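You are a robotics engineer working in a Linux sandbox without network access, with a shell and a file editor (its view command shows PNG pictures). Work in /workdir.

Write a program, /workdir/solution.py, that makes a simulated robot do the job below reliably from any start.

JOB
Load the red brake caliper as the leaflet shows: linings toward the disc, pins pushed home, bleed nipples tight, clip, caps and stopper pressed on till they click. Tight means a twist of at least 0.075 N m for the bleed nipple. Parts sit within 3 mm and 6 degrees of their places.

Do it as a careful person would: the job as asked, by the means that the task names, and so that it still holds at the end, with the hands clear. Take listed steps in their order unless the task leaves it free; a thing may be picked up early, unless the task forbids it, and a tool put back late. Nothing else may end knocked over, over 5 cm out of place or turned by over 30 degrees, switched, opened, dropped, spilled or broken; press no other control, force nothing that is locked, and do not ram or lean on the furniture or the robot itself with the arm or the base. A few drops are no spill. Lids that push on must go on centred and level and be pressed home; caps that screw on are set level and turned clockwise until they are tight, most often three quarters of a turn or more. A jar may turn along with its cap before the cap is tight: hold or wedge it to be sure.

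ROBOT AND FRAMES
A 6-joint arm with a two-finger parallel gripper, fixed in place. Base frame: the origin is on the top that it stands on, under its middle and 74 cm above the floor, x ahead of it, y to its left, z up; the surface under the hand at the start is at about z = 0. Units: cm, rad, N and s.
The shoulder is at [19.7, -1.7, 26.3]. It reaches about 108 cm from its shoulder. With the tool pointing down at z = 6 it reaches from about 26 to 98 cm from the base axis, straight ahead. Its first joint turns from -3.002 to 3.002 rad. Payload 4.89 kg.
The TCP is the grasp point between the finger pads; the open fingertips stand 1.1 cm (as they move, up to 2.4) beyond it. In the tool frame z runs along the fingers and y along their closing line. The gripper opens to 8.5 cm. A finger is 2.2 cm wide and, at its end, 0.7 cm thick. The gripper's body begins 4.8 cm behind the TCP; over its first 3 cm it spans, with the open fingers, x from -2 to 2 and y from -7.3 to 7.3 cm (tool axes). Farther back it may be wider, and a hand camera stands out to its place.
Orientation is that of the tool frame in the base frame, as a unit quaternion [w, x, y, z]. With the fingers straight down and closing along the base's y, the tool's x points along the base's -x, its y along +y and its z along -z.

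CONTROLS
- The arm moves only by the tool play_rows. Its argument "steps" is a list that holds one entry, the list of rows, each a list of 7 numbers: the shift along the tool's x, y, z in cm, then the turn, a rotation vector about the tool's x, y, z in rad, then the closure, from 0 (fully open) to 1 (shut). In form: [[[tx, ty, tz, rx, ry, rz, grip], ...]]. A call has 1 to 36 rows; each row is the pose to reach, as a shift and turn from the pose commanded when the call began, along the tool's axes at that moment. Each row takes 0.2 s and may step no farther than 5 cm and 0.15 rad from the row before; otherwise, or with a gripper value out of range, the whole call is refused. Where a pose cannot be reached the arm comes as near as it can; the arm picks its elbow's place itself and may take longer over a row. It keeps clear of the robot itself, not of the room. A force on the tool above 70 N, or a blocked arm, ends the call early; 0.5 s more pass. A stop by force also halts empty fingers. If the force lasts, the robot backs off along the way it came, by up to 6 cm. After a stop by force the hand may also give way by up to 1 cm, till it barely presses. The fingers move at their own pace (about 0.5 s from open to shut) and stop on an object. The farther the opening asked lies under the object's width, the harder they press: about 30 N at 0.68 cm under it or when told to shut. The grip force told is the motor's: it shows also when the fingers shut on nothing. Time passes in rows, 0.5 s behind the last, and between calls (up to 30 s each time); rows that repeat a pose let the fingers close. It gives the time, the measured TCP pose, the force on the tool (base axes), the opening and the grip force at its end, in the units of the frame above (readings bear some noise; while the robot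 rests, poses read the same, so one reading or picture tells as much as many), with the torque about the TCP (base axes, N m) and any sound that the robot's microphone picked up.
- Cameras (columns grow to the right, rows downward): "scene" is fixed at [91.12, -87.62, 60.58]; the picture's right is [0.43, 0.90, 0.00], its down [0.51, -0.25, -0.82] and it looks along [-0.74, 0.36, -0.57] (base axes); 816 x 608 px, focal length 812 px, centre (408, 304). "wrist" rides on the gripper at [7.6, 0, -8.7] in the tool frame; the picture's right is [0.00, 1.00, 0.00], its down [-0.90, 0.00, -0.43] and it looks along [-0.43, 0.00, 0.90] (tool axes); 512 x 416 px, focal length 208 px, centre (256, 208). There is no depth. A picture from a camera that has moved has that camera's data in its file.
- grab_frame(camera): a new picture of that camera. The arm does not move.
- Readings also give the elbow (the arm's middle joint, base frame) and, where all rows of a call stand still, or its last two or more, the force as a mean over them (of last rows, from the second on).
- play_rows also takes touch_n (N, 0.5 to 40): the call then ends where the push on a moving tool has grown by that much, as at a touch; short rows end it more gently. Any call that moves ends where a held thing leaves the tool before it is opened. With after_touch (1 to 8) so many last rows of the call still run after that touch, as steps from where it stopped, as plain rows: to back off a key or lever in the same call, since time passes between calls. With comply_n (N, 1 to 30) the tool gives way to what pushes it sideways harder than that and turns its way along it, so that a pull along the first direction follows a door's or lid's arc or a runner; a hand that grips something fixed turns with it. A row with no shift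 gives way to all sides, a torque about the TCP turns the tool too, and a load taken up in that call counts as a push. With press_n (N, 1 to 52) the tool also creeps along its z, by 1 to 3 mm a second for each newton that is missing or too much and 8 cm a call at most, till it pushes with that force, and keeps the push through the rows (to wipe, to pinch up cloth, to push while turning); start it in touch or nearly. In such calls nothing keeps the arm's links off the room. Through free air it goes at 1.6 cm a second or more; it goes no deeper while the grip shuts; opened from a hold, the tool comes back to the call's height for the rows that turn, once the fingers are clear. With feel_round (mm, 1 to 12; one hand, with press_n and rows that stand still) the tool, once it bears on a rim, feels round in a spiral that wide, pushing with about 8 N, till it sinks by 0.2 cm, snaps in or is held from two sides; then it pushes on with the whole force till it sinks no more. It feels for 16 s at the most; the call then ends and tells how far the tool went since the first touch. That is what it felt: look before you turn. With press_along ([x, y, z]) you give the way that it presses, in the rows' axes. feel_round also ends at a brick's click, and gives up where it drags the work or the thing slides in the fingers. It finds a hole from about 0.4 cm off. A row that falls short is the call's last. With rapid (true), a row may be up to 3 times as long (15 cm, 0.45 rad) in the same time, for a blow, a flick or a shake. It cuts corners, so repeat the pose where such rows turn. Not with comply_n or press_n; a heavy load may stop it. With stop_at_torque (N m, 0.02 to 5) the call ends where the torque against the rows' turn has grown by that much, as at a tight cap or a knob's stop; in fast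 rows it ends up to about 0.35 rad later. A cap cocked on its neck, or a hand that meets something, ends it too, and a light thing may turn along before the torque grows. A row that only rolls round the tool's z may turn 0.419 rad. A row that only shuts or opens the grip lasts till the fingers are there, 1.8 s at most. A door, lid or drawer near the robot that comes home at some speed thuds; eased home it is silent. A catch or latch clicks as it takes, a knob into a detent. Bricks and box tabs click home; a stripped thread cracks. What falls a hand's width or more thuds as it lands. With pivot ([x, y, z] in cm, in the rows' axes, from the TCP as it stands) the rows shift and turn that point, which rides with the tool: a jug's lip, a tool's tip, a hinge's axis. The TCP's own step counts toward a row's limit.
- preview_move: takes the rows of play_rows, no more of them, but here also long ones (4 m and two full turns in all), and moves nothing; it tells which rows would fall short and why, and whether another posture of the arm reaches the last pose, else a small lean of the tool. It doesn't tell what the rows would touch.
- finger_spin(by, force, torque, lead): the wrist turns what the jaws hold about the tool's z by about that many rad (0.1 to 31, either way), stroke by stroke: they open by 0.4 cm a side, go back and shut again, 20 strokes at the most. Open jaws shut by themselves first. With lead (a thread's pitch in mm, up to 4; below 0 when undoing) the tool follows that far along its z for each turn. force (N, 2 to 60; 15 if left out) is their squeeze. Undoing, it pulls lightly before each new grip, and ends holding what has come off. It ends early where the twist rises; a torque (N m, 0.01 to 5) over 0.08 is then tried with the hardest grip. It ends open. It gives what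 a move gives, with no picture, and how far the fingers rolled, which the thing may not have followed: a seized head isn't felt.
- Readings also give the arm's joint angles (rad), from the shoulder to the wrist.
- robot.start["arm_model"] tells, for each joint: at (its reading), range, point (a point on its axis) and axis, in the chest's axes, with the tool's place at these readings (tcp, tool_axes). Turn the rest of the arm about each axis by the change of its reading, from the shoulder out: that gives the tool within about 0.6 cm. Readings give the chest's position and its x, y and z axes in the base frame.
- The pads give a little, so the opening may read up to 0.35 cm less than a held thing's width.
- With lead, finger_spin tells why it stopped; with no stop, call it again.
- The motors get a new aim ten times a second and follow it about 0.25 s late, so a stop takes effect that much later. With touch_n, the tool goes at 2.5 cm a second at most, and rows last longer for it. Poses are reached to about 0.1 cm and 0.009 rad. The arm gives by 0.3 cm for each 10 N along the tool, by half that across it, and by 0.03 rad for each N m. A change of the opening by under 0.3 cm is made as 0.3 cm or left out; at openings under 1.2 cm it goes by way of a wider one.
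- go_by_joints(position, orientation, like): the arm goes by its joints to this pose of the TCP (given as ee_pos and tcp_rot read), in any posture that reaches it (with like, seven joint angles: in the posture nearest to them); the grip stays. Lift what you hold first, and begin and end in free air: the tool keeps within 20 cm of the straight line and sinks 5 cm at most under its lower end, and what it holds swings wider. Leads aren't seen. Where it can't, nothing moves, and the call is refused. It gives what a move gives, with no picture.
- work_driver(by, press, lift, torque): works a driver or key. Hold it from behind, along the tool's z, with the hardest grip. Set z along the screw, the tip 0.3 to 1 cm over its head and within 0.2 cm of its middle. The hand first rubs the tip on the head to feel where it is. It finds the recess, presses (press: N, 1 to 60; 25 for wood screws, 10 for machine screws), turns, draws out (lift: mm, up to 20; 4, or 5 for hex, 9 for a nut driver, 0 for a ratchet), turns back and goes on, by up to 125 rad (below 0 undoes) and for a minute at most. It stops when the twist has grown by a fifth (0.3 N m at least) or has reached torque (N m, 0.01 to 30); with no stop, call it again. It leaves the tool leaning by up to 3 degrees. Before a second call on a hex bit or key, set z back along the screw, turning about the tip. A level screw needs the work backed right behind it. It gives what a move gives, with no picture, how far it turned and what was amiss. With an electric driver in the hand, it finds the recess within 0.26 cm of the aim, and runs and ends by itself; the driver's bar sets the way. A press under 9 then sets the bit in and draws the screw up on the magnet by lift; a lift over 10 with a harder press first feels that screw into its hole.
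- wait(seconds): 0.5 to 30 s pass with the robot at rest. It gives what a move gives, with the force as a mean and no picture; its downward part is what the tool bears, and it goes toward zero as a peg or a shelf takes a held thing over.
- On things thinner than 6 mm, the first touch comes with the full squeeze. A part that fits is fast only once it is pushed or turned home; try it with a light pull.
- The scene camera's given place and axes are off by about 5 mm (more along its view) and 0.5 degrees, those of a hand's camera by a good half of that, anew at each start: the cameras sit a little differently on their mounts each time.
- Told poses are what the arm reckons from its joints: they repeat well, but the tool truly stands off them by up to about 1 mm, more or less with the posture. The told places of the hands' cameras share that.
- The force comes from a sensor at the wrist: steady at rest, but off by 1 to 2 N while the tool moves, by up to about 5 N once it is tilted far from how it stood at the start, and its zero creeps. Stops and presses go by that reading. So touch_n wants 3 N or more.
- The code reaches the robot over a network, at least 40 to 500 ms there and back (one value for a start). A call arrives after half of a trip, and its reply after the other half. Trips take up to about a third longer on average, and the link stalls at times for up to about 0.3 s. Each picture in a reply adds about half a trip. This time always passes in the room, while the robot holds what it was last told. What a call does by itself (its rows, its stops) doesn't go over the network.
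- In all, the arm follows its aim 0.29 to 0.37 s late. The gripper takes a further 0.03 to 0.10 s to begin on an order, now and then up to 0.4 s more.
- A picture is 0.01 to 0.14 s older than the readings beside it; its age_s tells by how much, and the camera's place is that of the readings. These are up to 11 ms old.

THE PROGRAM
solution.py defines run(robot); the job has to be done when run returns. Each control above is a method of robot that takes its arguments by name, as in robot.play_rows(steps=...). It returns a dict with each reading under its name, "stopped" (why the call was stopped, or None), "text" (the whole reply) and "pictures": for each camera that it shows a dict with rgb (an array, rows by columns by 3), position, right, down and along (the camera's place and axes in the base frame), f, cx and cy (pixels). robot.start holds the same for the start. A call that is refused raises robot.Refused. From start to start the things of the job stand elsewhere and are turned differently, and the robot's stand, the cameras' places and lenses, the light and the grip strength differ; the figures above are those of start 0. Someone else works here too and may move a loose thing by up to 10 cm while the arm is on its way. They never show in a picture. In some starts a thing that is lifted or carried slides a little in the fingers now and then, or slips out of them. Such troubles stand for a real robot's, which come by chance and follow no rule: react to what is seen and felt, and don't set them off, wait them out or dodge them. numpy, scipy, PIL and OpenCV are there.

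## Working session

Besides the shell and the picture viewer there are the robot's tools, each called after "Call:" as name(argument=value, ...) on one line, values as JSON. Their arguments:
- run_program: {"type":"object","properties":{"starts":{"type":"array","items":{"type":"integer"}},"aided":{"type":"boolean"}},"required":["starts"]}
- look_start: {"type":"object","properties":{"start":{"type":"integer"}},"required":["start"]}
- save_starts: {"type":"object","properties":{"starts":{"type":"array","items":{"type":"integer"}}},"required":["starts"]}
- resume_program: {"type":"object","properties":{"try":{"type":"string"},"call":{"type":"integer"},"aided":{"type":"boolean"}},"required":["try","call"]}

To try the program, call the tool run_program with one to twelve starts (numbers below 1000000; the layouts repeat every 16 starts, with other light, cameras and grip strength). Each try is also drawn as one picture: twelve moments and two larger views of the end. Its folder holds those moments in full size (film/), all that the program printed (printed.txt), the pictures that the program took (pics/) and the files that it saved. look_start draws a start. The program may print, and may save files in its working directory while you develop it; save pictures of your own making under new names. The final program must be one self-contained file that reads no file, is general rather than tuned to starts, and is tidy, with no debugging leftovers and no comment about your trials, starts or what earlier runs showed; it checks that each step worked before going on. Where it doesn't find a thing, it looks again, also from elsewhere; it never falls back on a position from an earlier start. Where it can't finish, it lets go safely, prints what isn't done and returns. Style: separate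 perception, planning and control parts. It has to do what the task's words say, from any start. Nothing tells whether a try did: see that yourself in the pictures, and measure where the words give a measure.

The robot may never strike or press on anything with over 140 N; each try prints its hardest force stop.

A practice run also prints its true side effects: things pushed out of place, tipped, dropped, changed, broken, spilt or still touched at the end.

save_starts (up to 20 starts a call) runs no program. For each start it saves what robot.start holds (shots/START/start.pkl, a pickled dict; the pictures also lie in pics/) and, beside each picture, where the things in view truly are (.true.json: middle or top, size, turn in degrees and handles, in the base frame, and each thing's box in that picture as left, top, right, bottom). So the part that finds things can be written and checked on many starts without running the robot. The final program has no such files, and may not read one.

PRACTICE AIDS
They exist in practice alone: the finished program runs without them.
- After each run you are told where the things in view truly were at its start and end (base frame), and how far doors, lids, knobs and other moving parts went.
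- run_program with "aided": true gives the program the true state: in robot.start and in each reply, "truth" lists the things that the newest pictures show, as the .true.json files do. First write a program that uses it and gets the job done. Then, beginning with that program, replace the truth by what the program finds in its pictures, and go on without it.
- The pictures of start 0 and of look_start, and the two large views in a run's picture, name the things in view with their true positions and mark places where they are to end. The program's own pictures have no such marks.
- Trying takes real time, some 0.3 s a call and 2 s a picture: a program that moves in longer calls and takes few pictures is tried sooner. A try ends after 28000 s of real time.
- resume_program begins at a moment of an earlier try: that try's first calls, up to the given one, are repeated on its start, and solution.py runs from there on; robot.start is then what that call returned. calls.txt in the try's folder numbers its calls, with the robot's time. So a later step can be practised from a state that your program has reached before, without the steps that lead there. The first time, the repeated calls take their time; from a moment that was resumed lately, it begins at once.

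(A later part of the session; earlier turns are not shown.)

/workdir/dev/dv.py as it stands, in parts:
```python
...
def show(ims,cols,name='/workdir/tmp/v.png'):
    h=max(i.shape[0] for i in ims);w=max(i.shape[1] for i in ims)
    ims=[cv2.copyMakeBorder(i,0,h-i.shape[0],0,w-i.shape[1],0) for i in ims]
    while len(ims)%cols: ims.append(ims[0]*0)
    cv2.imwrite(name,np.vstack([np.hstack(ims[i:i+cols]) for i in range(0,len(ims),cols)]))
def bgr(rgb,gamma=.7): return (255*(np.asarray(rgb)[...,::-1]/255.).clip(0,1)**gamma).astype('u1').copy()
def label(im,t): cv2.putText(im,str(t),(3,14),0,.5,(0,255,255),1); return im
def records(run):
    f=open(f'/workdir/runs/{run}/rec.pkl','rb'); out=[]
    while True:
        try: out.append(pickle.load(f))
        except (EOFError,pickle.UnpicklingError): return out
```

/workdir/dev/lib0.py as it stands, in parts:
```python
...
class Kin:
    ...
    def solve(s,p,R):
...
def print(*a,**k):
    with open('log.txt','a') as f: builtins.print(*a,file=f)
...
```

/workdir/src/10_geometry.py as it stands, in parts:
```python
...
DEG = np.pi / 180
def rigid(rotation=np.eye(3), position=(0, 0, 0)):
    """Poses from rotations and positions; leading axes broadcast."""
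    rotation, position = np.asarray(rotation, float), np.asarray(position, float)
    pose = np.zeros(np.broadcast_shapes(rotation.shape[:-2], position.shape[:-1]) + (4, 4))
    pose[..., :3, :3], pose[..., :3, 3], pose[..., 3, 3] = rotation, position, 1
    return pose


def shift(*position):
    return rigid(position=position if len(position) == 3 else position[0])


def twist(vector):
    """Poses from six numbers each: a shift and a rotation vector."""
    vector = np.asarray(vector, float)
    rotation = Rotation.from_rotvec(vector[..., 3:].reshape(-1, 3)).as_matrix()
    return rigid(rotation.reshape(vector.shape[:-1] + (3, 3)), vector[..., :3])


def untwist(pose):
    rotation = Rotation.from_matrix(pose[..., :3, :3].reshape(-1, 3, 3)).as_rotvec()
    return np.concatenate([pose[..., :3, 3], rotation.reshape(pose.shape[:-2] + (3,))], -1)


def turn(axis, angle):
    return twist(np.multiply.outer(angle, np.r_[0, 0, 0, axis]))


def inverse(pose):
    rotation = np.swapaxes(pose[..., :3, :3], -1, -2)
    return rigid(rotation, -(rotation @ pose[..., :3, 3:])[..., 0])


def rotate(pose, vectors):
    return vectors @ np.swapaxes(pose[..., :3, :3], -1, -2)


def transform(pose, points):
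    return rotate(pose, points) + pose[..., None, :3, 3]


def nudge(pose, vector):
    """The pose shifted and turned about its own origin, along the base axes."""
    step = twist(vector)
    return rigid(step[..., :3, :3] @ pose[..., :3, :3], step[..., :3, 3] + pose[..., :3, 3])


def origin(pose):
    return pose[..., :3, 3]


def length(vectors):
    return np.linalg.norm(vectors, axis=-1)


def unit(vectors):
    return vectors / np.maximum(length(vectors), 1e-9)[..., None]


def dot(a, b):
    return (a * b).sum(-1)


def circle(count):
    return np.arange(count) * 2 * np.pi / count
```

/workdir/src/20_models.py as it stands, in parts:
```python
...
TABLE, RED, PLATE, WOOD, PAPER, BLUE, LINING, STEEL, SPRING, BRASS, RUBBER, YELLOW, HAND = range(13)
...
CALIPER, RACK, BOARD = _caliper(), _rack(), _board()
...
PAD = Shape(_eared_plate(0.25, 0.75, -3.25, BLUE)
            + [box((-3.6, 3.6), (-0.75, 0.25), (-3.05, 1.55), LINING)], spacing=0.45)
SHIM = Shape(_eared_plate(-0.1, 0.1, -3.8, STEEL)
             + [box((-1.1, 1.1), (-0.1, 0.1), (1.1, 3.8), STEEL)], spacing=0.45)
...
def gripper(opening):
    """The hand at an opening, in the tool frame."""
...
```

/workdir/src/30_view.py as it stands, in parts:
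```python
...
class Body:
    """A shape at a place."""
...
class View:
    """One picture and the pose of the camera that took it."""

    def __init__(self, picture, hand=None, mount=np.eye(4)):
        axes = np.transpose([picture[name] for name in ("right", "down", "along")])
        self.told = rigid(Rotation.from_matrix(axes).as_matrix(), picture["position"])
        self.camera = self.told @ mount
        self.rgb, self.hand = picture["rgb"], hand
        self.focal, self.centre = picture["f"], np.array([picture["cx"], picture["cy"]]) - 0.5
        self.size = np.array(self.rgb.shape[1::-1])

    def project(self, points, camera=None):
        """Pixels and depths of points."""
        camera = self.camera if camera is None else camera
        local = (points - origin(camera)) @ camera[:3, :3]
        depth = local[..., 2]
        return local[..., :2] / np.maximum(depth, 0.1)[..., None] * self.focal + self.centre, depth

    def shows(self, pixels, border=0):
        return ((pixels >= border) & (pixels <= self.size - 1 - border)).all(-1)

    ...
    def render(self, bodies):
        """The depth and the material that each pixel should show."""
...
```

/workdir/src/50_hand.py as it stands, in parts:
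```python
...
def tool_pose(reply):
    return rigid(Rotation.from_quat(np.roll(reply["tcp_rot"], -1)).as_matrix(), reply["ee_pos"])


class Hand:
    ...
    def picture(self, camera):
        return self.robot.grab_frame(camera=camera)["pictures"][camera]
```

```bash
cd /workdir && cat dev/dv.py dev/rec.py dev/e6.py dev/fake.py
```

```text
"""dev helpers: load the source parts into one namespace"""
import glob,os,pickle,sys,time
import numpy as np,cv2
np.set_printoptions(precision=3,suppress=True,linewidth=170)
for _f in sorted(glob.glob('/workdir/src/*.py')): exec(compile(open(_f).read(),_f,'exec'))
if os.path.exists('/workdir/tmp/v.png'): os.remove('/workdir/tmp/v.png')
def show(ims,cols,name='/workdir/tmp/v.png'):
    h=max(i.shape[0] for i in ims);w=max(i.shape[1] for i in ims)
    ims=[cv2.copyMakeBorder(i,0,h-i.shape[0],0,w-i.shape[1],0) for i in ims]
    while len(ims)%cols: ims.append(ims[0]*0)
    cv2.imwrite(name,np.vstack([np.hstack(ims[i:i+cols]) for i in range(0,len(ims),cols)]))
def bgr(rgb,gamma=.7): return (255*(np.asarray(rgb)[...,::-1]/255.).clip(0,1)**gamma).astype('u1').copy()
def label(im,t): cv2.putText(im,str(t),(3,14),0,.5,(0,255,255),1); return im
def records(run):
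    f=open(f'/workdir/runs/{run}/rec.pkl','rb'); out=[]
    while True:
        try: out.append(pickle.load(f))
        except (EOFError,pickle.UnpicklingError): return out

# ---------------- dev only ----------------
import pickle as _pk, builtins as _b, time as _t
np.set_printoptions(precision=2,suppress=True,linewidth=190)
def log(*a):
    with open('log.txt','a') as f: _b.print(*a,file=f)
class Rec:
    def __init__(s,r):
        s.r=r; s.start=r.start; s.Refused=r.Refused; s.f=open('rec.pkl','wb'); _pk.dump(('start',{},r.start),s.f); s.n=0; s.tag=''; s.last=r.start; s.truth=r.start.get('truth')
    def __getattr__(s,name):
        def call(**kw):
            s.n+=1
            try: o=getattr(s.r,name)(**kw)
            except s.Refused as e:
                _pk.dump((name,dict(kw,tag=s.tag),str(e)),s.f); s.f.flush(); raise
            _pk.dump((name,dict(kw,tag=s.tag),dict(o)),s.f); s.f.flush()
            if 'clock' in o: s.last=o
            if o.get('truth') is not None: s.truth=o['truth']
            return o
        return call
def run(robot):
    robot=Rec(robot); T=robot.start['truth']
    pins=[t for t in T if t['name']=='pad pin']; yaw=pins[0]['yaw']*DEG
    B=turn(Z,yaw); O=np.mean(np.unique([t['centre'] for t in pins],axis=0),0)-B[:3,:3]@[16.81,6.4,0]; O[2]=0; B=shift(O)@B
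    hand=Hand(robot); pl=Planner(robot.start)
    bodies=[Body(CALIPER,B),Body(RACK,B@shift(-18.5,0,0)),Body(BOARD,B@shift(18.5,0,0)),Body(Shape([box((-23,-14),(-5,10.5),(0,8.5),WOOD)]),B)]
    lf=[t for t in T if t['name']=='caliper leaflet']
    leaf=Body(Shape([Solid([(x,y,z) for x in(-34,34) for y,z in((15,0),(29,26.5),(40,0))],PAPER)]),B)
    ter=Terrain(B,bodies+[leaf])
    def go(t,tag):
        if not pl.arm.posture(t)[0] or pl.headroom(ter,t[None],OPEN)[0]<1: log('skip',tag); return
        try: hand.fly(pl.route(ter,hand.pose,t,OPEN))
        except Trouble as e: log(tag,e); return
        robot.tag=tag; hand.picture('wrist'); log(tag,untwist(inverse(t)@hand.pose)*[1,1,1,57,57,57],robot.last['clock'],'roll',pl.arm.posture(hand.pose)[1].round(2),robot.last['joint angles'][-1])
    def aimed(u,v,z,dist,head,pitch):
        R=B@upright((0,0,0),head*DEG)@turn(Y,pitch*DEG); R[:3,3]=0
        return shift(transform(B,np.array([[u,v,z]]))[0])@R@shift(-(origin(pl.lens)+dist*pl.lens[:3,2]))
    up=shift(0,0,max(0,33-hand.pose[2,3]))@hand.pose
    t=aimed(0,0,4,38,-90,25); t=shift(0,0,max(0,31-t[2,3]))@t
    if robot.start['joint angles'][1]<-1:
        t2=shift(0,0,8)@t; sw=np.arctan2(t[1,3],t[0,3]-6)-.2
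        try:
            hand._read(robot.go_by_joints(position=origin(t2).tolist(),orientation=np.roll(Rotation.from_matrix(t2[:3,:3]).as_quat(),1).tolist(),like=[sw,.3,0,1.5,1.8,1.57,float(pl.arm.posture(t2)[1])])); hand.aim=hand.pose; log(robot.last['text'])
        except robot.Refused as e: log('refused',e)
        up=hand.pose
    hand.fly(np.r_[pl.line(hand.pose,up),pl.line(up,t)])
    for z,r in((3,40),(3,55),(3,75),(15,45),(30,50)):
        a0=np.arctan2(t[1,3],t[0,3]-6); sg=np.sign(a0)
        P=[upright((6+r*np.cos(a),r*np.sin(a),z),a+np.pi) for a in a0+sg*.04*np.arange(30)]
        o=robot.preview_move(steps=hand._rows(P)); log('sweep',z,r,a0-np.arcsin(13.4/r),{k:str(v)[:400] for k,v in o.items() if k!='text'},o['text'][:900] if r==40 else '')
    robot.tag='top'; hand.picture('wrist')
    for h,p,d in((-140,0,20),(-90,-18,21),(-90,25,19),(0,-15,22),(0,45,22),(90,45,21),(120,10,20)):
        go(aimed(0,0,4,d,h,p),'cal')
    spots=transform(B,np.array([(u,v,0) for u in np.arange(-27,35,3.) for v in np.arange(-21,19,3.)])); spots[:,2]-=ter.above(spots,ter.height)-.8
    t0=_t.process_time(); V=pl.viewpoints(ter,hand.pose,spots,(22,28),8,False); log('plan',_t.process_time()-t0)
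    for t in V: log((inverse(B)@t@pl.lens)[:3,3],(inverse(B)@t)[:2,0]); go(t,'survey')
    seen={}
    robot.f.flush(); f=open('rec.pkl','rb')
    while True:
        try: o=_pk.load(f)[2]
        except EOFError: break
        for t in o.get('truth') or []:
            if t['name'] in('dust cap','bleed nipple','spring clip','port stopper','caliper leaflet','pad pin','caliper pad','pad shim'): seen[t['name'],tuple(t['centre'])]=t
    lf=[t for (n,c),t in seen.items() if n=='caliper leaflet']
    if lf: leaf=Body(LEAFLET,shift(*lf[0]['centre'][:2],0)@turn(Z,lf[0]['yaw']*DEG)@shift(0,-10.5,0))
    L=[(n,np.array(c)) for (n,c) in seen if n!='caliper leaflet']
    done=set()
    for n,c in sorted(L,key=lambda x:(inverse(B)@np.r_[x[1],1])[0]):
        if n in done: continue
        if n in('pad pin','caliper pad','pad shim'): done.add(n)
        small=[Body(Shape([box((-1,1),(-1,1),(-1,1),WOOD)]),shift(c2)) for n2,c2 in L if c2 is not c and n2 not in('caliper pad','pad shim','pad pin')]
        ter=Terrain(B,bodies+small+[leaf]); t0=_t.process_time()
        r={'dust cap':1,'bleed nipple':1.5,'port stopper':1.3,'spring clip':3}.get(n,4.5)
        V=pl.viewpoints(ter,hand.pose,c+[0,0,4*(n in('caliper pad','pad shim'))]+r*np.array([X,-X,Y,-Y,0*Z]),(12.5,15,18,22),3); log('plan',_t.process_time()-t0)
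        for t in V: go(t,f'{n}|{c[0]},{c[1]},{c[2]}')
"""kinematic stand-in for dry runs: follows rows exactly, returns the start pictures"""
import pickle,json,numpy as np,sys,os
from scipy.spatial.transform import Rotation as R
class Fake:
    class Refused(Exception): pass
    def __init__(s,k):
        s.start=pickle.load(open(f'/workdir/shots/{k}/start.pkl','rb')); s.start['truth']=sum((json.load(open(f'/workdir/shots/{k}/pics/000_{c}.true.json'))['things'] for c in('scene','wrist')),[])
        s.p=np.array(s.start['ee_pos']); s.R=R.from_quat(np.roll(s.start['tcp_rot'],-1)); s.t=0
    def play_rows(s,steps,**k):
        rows=np.array(steps[0]); assert len(rows)<=36
        a=np.r_[np.zeros((1,7)),rows]; assert np.linalg.norm(np.diff(a[:,:3],axis=0),axis=1).max()<=5
        r=R.from_rotvec(a[:,3:6]); assert (r[:-1].inv()*r[1:]).magnitude().max()<=.15
        s.p=s.p+s.R.apply(rows[-1,:3]); s.R=s.R*r[-1]; s.t+=.2*len(rows)+.7
        return {'ee_pos':s.p.tolist(),'tcp_rot':np.roll(s.R.as_quat(),1).tolist(),'opening':8.5*(1-rows[-1,6]),'ft_force':[0,0,0],'stopped':None,'clock':round(s.t,1),'joint angles':[0]*7}
    def grab_frame(s,camera): return {'pictures':{camera:s.start['pictures'][camera]}}
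if __name__=='__main__':
    os.makedirs('/workdir/tmp/f',exist_ok=True); os.chdir('/workdir/tmp/f'); open('log.txt','w')
    g={}; exec(compile(open('/workdir/solution.py').read(),'solution.py','exec'),g); g['run'](Fake(int(sys.argv[1])))
```

```bash
cd /workdir && cat > tmp/a.py <<'E'
import sys; sys.path.insert(0,'/workdir/dev')
from dv import *
R=records('011_start33')
ims=[label(bgr(R[0][2]['pictures']['scene']['rgb'],1)[::1,::1],'scene')]
ims=[cv2.resize(ims[0],(512,416))]
for n,k,o in R:
    if n=='grab_frame' and (k['tag'] in('top','cal','survey')):
        ims.append(label(bgr(o['pictures']['wrist']['rgb'],1),k['tag']))
show(ims[:16],4)
print([ (k['tag']) for n,k,o in R if n=='grab_frame'])
print(R[0][2].keys())
print(R[0][2]['truth'][:3])
E
python3 tmp/a.py
```

```text
['top', 'cal', 'cal', 'cal', 'cal', 'cal', 'cal', 'survey', 'survey', 'survey', 'survey', 'survey', 'survey', 'survey', 'survey', 'caliper pad|21.7,85.5,4.0', 'caliper pad|21.7,85.5,4.0', 'caliper pad|21.7,85.5,4.0', 'pad shim|31.5,85.5,4.6', 'pad shim|31.5,85.5,4.6', 'pad shim|31.5,85.5,4.6', 'dust cap|19.4,78.6,0.8', 'dust cap|19.4,78.6,0.8', 'dust cap|19.4,78.6,0.8', 'port stopper|25.0,77.7,0.9', 'port stopper|25.0,77.7,0.9', 'port stopper|25.0,77.7,0.9', 'bleed nipple|23.2,55.5,0.8', 'bleed nipple|23.2,55.5,0.8', 'bleed nipple|23.2,55.5,0.8', 'pad pin|32.2,52.0,2.3', 'pad pin|32.2,52.0,2.3', 'pad pin|32.2,52.0,2.3', 'spring clip|13.3,50.6,0.9', 'spring clip|13.3,50.6,0.9', 'spring clip|13.3,50.6,0.9', 'bleed nipple|23.2,39.6,0.7', 'bleed nipple|23.2,39.6,0.7', 'bleed nipple|23.2,39.6,0.7', 'dust cap|30.3,36.5,0.8', 'dust cap|30.3,36.5,0.8', 'dust cap|30.3,36.5,0.8']
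dict_keys(['stopped', 'text', 'clock', 'ee_pos', 'tcp_rot', 'ft_force', 'ft_torque', 'opening', 'gripper_force', 'joint angles', 'elbow', 'chest position', 'chest axes', 'truth', 'pictures', 'arm_model'])
[{'name': 'caliper pad', 'centre': [21.7, 85.5, 4.0], 'size': [7.8, 1.5, 6.5], 'yaw': -90.0, 'tilt': 2, 'foot_top_z': [0.8, 7.3]}, {'name': 'pad shim', 'centre': [31.5, 85.5, 4.6], 'size': [7.8, 0.2, 7.6], 'yaw': -90.0, 'tilt': 0, 'foot_top_z': [0.8, 8.4]}, {'name': 'pad pin', 'centre': [32.2, 48.4, 2.3], 'size': [1.2, 1.2, 9.2], 'yaw': -90.0, 'tilt': 90, 'foot_top_z': [1.6, 3.0]}]
```

View /workdir/tmp/v.png

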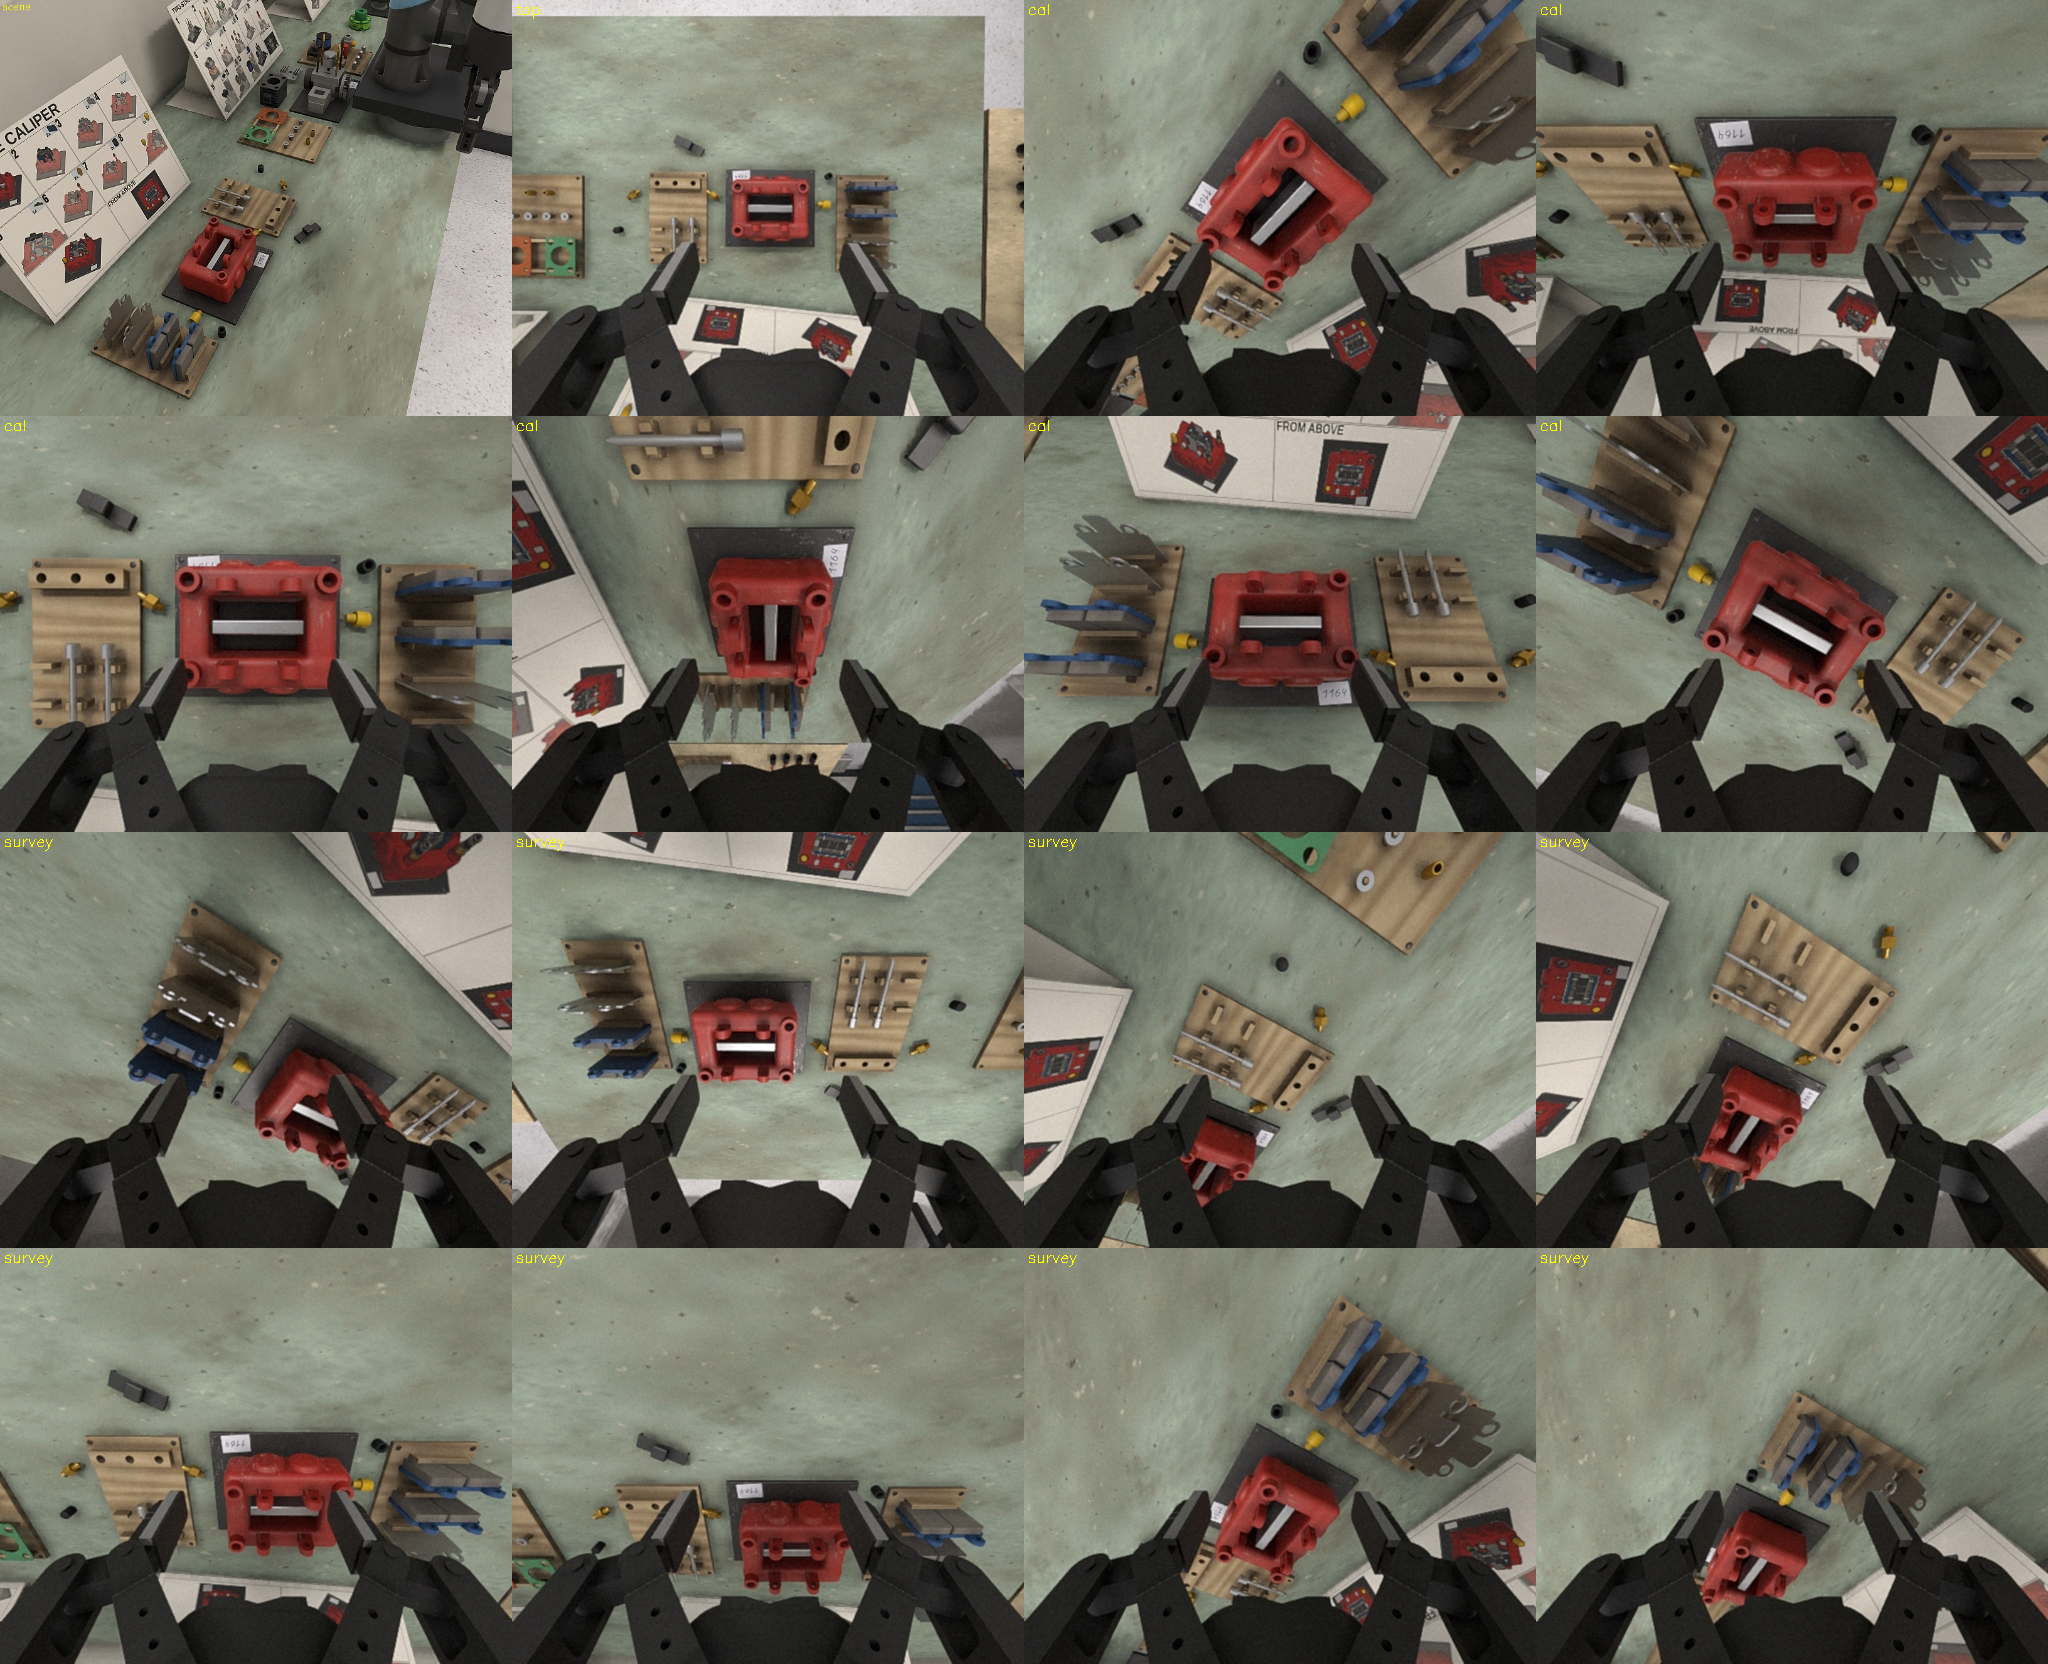

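```bash
cd /workdir && python3 - <<'E'
import re
s=open('src/30_view.py').read()
s=s.replace('''    def __init__(self, picture, hand=None, mount=np.eye(4)):
        axes = np.transpose([picture[name] for name in ("right", "down", "along")])
        self.told = rigid(Rotation.from_matrix(axes).as_matrix(), picture["position"])
        self.camera = self.told @ mount
        self.rgb, self.hand = picture["rgb"], hand
''','''    def __init__(self, picture, hand=(), mount=np.eye(4)):
        axes = np.transpose([picture[name] for name in ("right", "down", "along")])
        self.told = rigid(Rotation.from_matrix(axes).as_matrix(), picture["position"])
        self.camera = self.told @ mount
        self.rgb, self.hand = picture["rgb"], list(hand)
''')
s=s.replace('''    def project(self, points, camera=None):
        """Pixels and depths of points."""
        camera = self.camera if camera is None else camera
        local = (points - origin(camera)) @ camera[:3, :3]
''','''    def project(self, points):
        """Pixels and depths of points."""
        local = (points - origin(self.camera)) @ self.camera[:3, :3]
''')
open('src/30_view.py','w').write(s)
E
cat > src/32_edges.py <<'E'
def sample(image, pixels):
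    """The values of an image between its pixels."""
    flat = pixels.reshape(-1, 2).astype(np.float32)
    rows = np.resize(flat, (len(flat) // 1024 + 1, 1024, 2))
    values = cv2.remap(image, rows, None, cv2.INTER_LINEAR, borderMode=cv2.BORDER_REPLICATE)
    return values.reshape((-1,) + image.shape[2:])[:len(flat)].reshape(
        pixels.shape[:-1] + image.shape[2:])


def self_hidden(shape, eye, points):
    """Which points of a shape its own solids hide from an eye, all in the shape's frame."""
    sights = unit(eye - points)
    hidden = np.zeros(len(points), bool)
    for solid in shape.solids:
        gaps = points @ solid.planes[:, :3].T + solid.planes[:, 3] + 0.015
        approach = -sights @ solid.planes[:, :3].T
        enter = np.where(gaps > 0, gaps / np.maximum(approach, 1e-9), 0).max(1)
        leave = np.where(approach < 0, gaps / np.minimum(approach, -1e-9), 1e3).min(1)
        hidden |= enter < leave
    return hidden


def trace(view, body, reach):
    """Matches a body's visible edges with the steps in a picture, up to `reach` pixels away.

    Gives the points, how a shift of each moves it across its edge, the misses, and weights.
    """
    edges = body.shape.edges
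    eye = transform(inverse(body.pose), origin(view.camera)[None])[0]
    first, second = (dot(edges[:, k:k + 3], eye - edges[:, :3]) > 0 for k in (6, 9))
    edges = edges[(first != second) | (first & (edges[:, 13] > 0))]
    points = transform(body.pose, edges[:, :3])
    pixels, depths = view.project(points)
    keep = view.shows(pixels, reach + 2) & (sample(view.depth, pixels) > depths - 0.7)
    keep &= sample(view.off_hand, pixels) > reach + 1
    keep[keep] = ~self_hidden(body.shape, eye, edges[keep, :3])
    edges, points, pixels, depths = edges[keep], points[keep], pixels[keep], depths[keep]
    spans = view.project(points + rotate(body.pose, edges[:, 3:6]) * edges[:, 12:13])[0] - pixels
    along = unit(spans)
    across = along[:, ::-1] * (1, -1)
    offsets = np.arange(-reach - 1, reach + 1.1, 0.5)
    grid = (pixels[:, None, None] + offsets[:, None, None] * across[:, None, None]
            + np.array([-1, 0, 1])[:, None] * along[:, None, None])
    profiles = sample(view.tone, grid).mean(2)
    steps = length(profiles[:, 2:] - profiles[:, :-2])
    before, here, after = steps[:, :-2], steps[:, 1:-1], steps[:, 2:]
    places = offsets[2:-2] + 0.25 * (before - after) / np.minimum(before + after - 2 * here, -1e-6)
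    merit = ((here >= before) & (here > after)) * here / (here + 8)
    best = np.arange(len(points)), np.argmax(merit * np.exp(-(offsets[2:-2] / reach) ** 2), 1)
    weights = merit[best] ** 2 * np.minimum(length(spans), 4) / 4
    inward = dot(across, pixels - view.centre) / view.focal
    slopes = rotate(view.camera, np.c_[across, -inward]) * (view.focal / depths)[:, None]
    return points, slopes, np.clip(places[best], -reach, reach), weights


def leverage(points, slopes, pivot):
    """How the misses change with a shift and with a turn about the pivot."""
    return np.c_[slopes, np.cross(points - pivot, slopes)]


def robust_step(rows, misses, weights, stiffness, pull, spread):
    """The least-squares step that discounts stray matches and heeds a prior."""
    step = np.zeros(rows.shape[1])
    for scale in np.geomspace(spread, 0.5, 5):
        trust = weights / (1 + ((misses - rows @ step) / scale) ** 2) ** 2
        step = np.linalg.solve((rows.T * trust) @ rows + stiffness,
                               (rows.T * trust) @ misses + stiffness @ pull)
    return step, trust.sum() / max(weights.sum(), 1e-6)


def calibrate(views, fixtures, clutter):
    """Fits the fixtures and the camera's seat on the hand to several pictures at once."""
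    count = 6 * len(fixtures)
    sure = np.r_[np.tile([5, 5, 0.03, 0.0005, 0.0005, 0.5], len(fixtures)), [0.3] * 3, [0.006] * 3]
    mount = inverse(views[0].told) @ views[0].camera
    for reach in (9, 6, 4, 3, 2, 2):
        blocks = []
        for view in views:
            view.camera = view.told @ mount
            if reach in (9, 3):
                view.expect(fixtures + clutter)
            for index, body in enumerate(fixtures):
                points, slopes, misses, weights = trace(view, body, reach)
                rows = np.zeros((len(points), count + 6))
                rows[:, 6 * index:6 * index + 6] = leverage(points, slopes, origin(body.pose))
                rows[:, count:] = -(leverage(points, slopes, origin(view.camera)).reshape(-1, 3)
                                    @ view.camera[:3, :3]).reshape(-1, 6)
                blocks.append((rows, misses, weights))
        level = [(0, 0, -b.pose[2, 3], *np.cross(b.pose[:3, 2], Z)[:2], 0) for b in fixtures]
        step, agreement = robust_step(*map(np.concatenate, zip(*blocks)), np.diag(sure ** -2.0),
                                      np.r_[np.ravel(level), -untwist(mount)], reach)
        mount = mount @ twist(step[count:])
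        for body, part in zip(fixtures, step.reshape(-1, 6)):
            body.pose = nudge(body.pose, part)
    for view in views:
        view.camera = view.told @ mount
    return mount, agreement


E
python3 - <<'E'
s=open('/workdir/src/30_view.py').read()
s=s.rstrip('\n')+'''

    def expect(self, bodies):
        """Notes what the picture should show, with the hand in front of it."""
        self.depth, self.material = self.render(self.hand + bodies)
        self.off_hand = cv2.distanceTransform(np.uint8(self.material != HAND), cv2.DIST_L2, 3)

    @cached_property
    def tone(self):
        """The picture, lightly smoothed, with the dark parts lifted."""
        return 12 * np.sqrt(cv2.GaussianBlur(np.float32(self.rgb), (0, 0), 0.6) + 10)


'''
open('/workdir/src/30_view.py','w').write(s)
E
cat >> dev/dv.py <<'E'
DATA=[f'011_start{k}' for k in (32,33,34,35,36,37,38,39,40,42,43)]+[f'013_start{k}' for k in range(44,49)]
def true_bench(T):
    pins=[t for t in T if t['name']=='pad pin']; yaw=pins[0]['yaw']*DEG
    B=turn(Z,yaw); O=np.mean(np.unique([t['centre'] for t in pins],axis=0),0)-B[:3,:3]@[16.81,6.4,0]; O[2]=0; return shift(O)@B
def load(run,mount=np.eye(4)):
    R=records(run); st=R[0][2]; V=[]; last=st
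    for n,k,o in R[1:]:
        if isinstance(o,str): continue
        if 'ee_pos' in o: last=o
        if n=='grab_frame' and 'wrist' in o['pictures']:
            v=View(o['pictures']['wrist'],[Body(gripper(round(min(last['opening'],8.5),1)),tool_pose(last))],mount); v.tag=k['tag']; v.truth=o.get('truth'); v.tool=tool_pose(last); V.append(v)
    return st,V
def wire(im,view,body,col=(0,255,0),s=1,off=(0,0)):
    e=body.shape.edges; eye=transform(inverse(body.pose),origin(view.camera)[None])[0]
    a,b=(dot(e[:,k:k+3],eye-e[:,:3])>0 for k in(6,9)); e=e[(a!=b)|(a&(e[:,13]>0))]; e=e[~self_hidden(body.shape,eye,e[:,:3])]
    p,d=view.project(transform(body.pose,e[:,:3]))
    for q in ((p[d>1]+.5-off)*s-.5): cv2.circle(im,tuple(np.round(q*8).astype(int)),5,col,-1,cv2.LINE_AA,3)
    return im
def crop(view,c,half,size=200,bodies=(),gamma=.7,img=None):
    p,d=view.project(np.array(c)); h=int(half*view.focal/max(d,3))+1; x,y=np.round(p).astype(int)-h; s=size/(2*h)
    im=cv2.warpAffine(bgr(view.rgb,gamma) if img is None else img,np.array([[s,0,(.5-x)*s-.5],[0,s,(.5-y)*s-.5]]),(size,size),flags=cv2.INTER_CUBIC)
    for b in bodies: wire(im,view,b,s=s,off=(x,y))
    return im
E
cat > dev/t_cal.py <<'E'
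from dv import *
out={}
for run in DATA:
    st,V=load(run); B=true_bench(st['truth'])
    B0=nudge(B,[.3,-.3,0,0,0,.02])
    F=[Body(CALIPER,B0),Body(RACK,B0@shift(-18.5,0,0)),Body(BOARD,B0@shift(18.5,0,0))]
    cl=[Body(PAD,B@shift(-18.5,v,4.05)) for v in(-4.1,.7)]+[Body(SHIM,B@shift(-18.5,v,4.6)) for v in(5.7,9.9)]
    t0=time.time(); vs=[v for v in V if v.tag in('top','cal','survey')]
    m,ag=calibrate(vs,F,cl); t1=time.time()-t0
    r=[untwist(inverse(B@shift(u,0,0))@f.pose)[[0,1,2,5]]*[1,1,1,57] for f,u in zip(F,(0,-18.5,18.5))]
    print(run[-2:],len(vs),'%.1fs %.2f'%(t1,ag),(untwist(m)*[1,1,1,57,57,57]).round(2),*[x.round(2) for x in r])
    out[run]=(m,[f.pose for f in F])
pickle.dump(out,open('/workdir/tmp/cal.pkl','wb'))
E
cd dev && python3 t_cal.py
```

```text
32 15 0.8s 0.58 [-0.3   0.2  -0.18  0.1  -0.2   0.15] [ 0.03 -0.01  0.05 -0.04] [-0.    0.03  0.01 -0.09] [ 0.04 -0.02 -0.01 -0.1 ]
33 15 0.7s 0.47 [-0.08 -0.16 -0.3  -0.15 -0.19 -0.18] [-0.11  0.01  0.03  0.07] [-0.15  0.02  0.    0.14] [-0.09  0.63 -0.01  0.12]
34 15 0.7s 0.65 [ 0.   -0.3   0.06  0.18  0.02  0.02] [ 0.16 -0.09  0.05 -0.09] [ 0.17 -0.06 -0.01 -0.02] [ 0.18 -0.13  0.01 -0.1 ]
35 16 0.7s 0.70 [ 0.07 -0.08  0.48 -0.11  0.2   0.32] [-0.02  0.11  0.06  0.03] [-0.07  0.13  0.01  0.02] [-0.    0.12 -0.   -0.05]
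36 15 0.7s 0.55 [ 0.02  0.05 -0.28  0.24  0.17 -0.01] [-0.03  0.05  0.05 -0.09] [-0.08  0.11  0.02 -0.07] [-0.01  0.54 -0.03 -0.09]
37 16 0.8s 0.65 [ 0.14  0.16  0.04  0.17  0.17 -0.11] [ 0.11 -0.03  0.04 -0.03] [ 0.13 -0.01 -0.01  0.08] [ 0.14 -0.03  0.   -0.12]
38 16 0.7s 0.64 [-0.14 -0.19  0.31  0.01 -0.02 -0.03] [ 0.08  0.1   0.02 -0.08] [ 0.07  0.14 -0.01 -0.05] [ 0.1   0.07 -0.02 -0.19]
39 16 0.8s 0.68 [-0.02 -0.01 -0.24 -0.05  0.02  0.16] [-0.06 -0.03  0.03  0.07] [-0.09 -0.02 -0.    0.02] [-0.05 -0.01 -0.03 -0.05]
40 16 0.8s 0.51 [ 0.07  0.04  0.16 -0.1   0.03  0.1 ] [ 0.06  0.09  0.06 -0.02] [ 0.04  0.11  0.   -0.02] [ 0.09  0.08 -0.01 -0.15]
42 15 0.7s 0.63 [-0.05 -0.14  0.47 -0.61 -0.25  0.22] [ 0.07  0.05  0.03 -0.06] [ 0.05  0.09 -0.01 -0.05] [ 0.11  0.53 -0.01 -0.01]
43 16 0.7s 0.60 [ 0.   -0.02  0.19  0.07 -0.21  0.12] [-0.03 -0.01  0.04  0.05] [-0.06  0.01 -0.    0.  ] [ 0.02  0.52 -0.01  0.02]
44 15 0.7s 0.40 [ 0.15 -0.04  0.49 -0.08 -0.08  0.27] [-0.05 -0.02  0.05 -0.  ] [-0.09  0.   -0.01  0.02] [-0.68  0.37 -0.01 -2.09]
45 16 0.7s 0.43 [ 0.01  0.07 -0.44  0.18  0.11  0.04] [ 0.08 -0.01  0.03 -0.08] [ 0.05  0.04 -0.02 -0.1 ] [ 0.14  0.48  0.   -0.1 ]
46 15 0.7s 0.45 [ 0.09  0.06  0.31 -0.2   0.12 -0.12] [-0.04  0.04  0.04 -0.11] [-0.11  0.08  0.   -0.17] [-0.03  0.01 -0.03 -0.04]
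47 15 0.7s 0.64 [-0.21  0.01  0.26  0.3   0.31  0.41] [ 0.03 -0.06  0.04 -0.  ] [ 0.01 -0.02 -0.    0.02] [ 0.05 -0.07 -0.02 -0.05]
48 15 0.7s 0.53 [-0.17  0.19  0.22 -0.05  0.17  0.03] [-0.02 -0.08  0.05  0.03] [-0.03 -0.06  0.   -0.01] [ 0.01 -0.07 -0.   -0.06]
```

```bash
cd /workdir/dev && cat > t_v.py <<'E'
from dv import *
C=pickle.load(open('/workdir/tmp/cal.pkl','rb')); ims=[]
for run in ('011_start33','011_start35','013_start44'):
    m,P=C[run]; st,V=load(run,m); F=[Body(s,p) for s,p in zip((CALIPER,RACK,BOARD),P)]
    vs=[v for v in V if v.tag=='cal']
    ims.append(crop(vs[2],origin(P[0])+4*Z,10,450,F))
    vp=[v for v in V if v.tag.startswith('pad pin')]
    ims.append(crop(vp[0],transform(P[2],np.array([[0,3,1.]]))[0],11,450,F))
    ims.append(crop(vs[2],transform(P[2],np.array([[0,2,1.]]))[0],12,450,F))
show(ims,3)
E
python3 t_v.py
```

```text
(no output)
```

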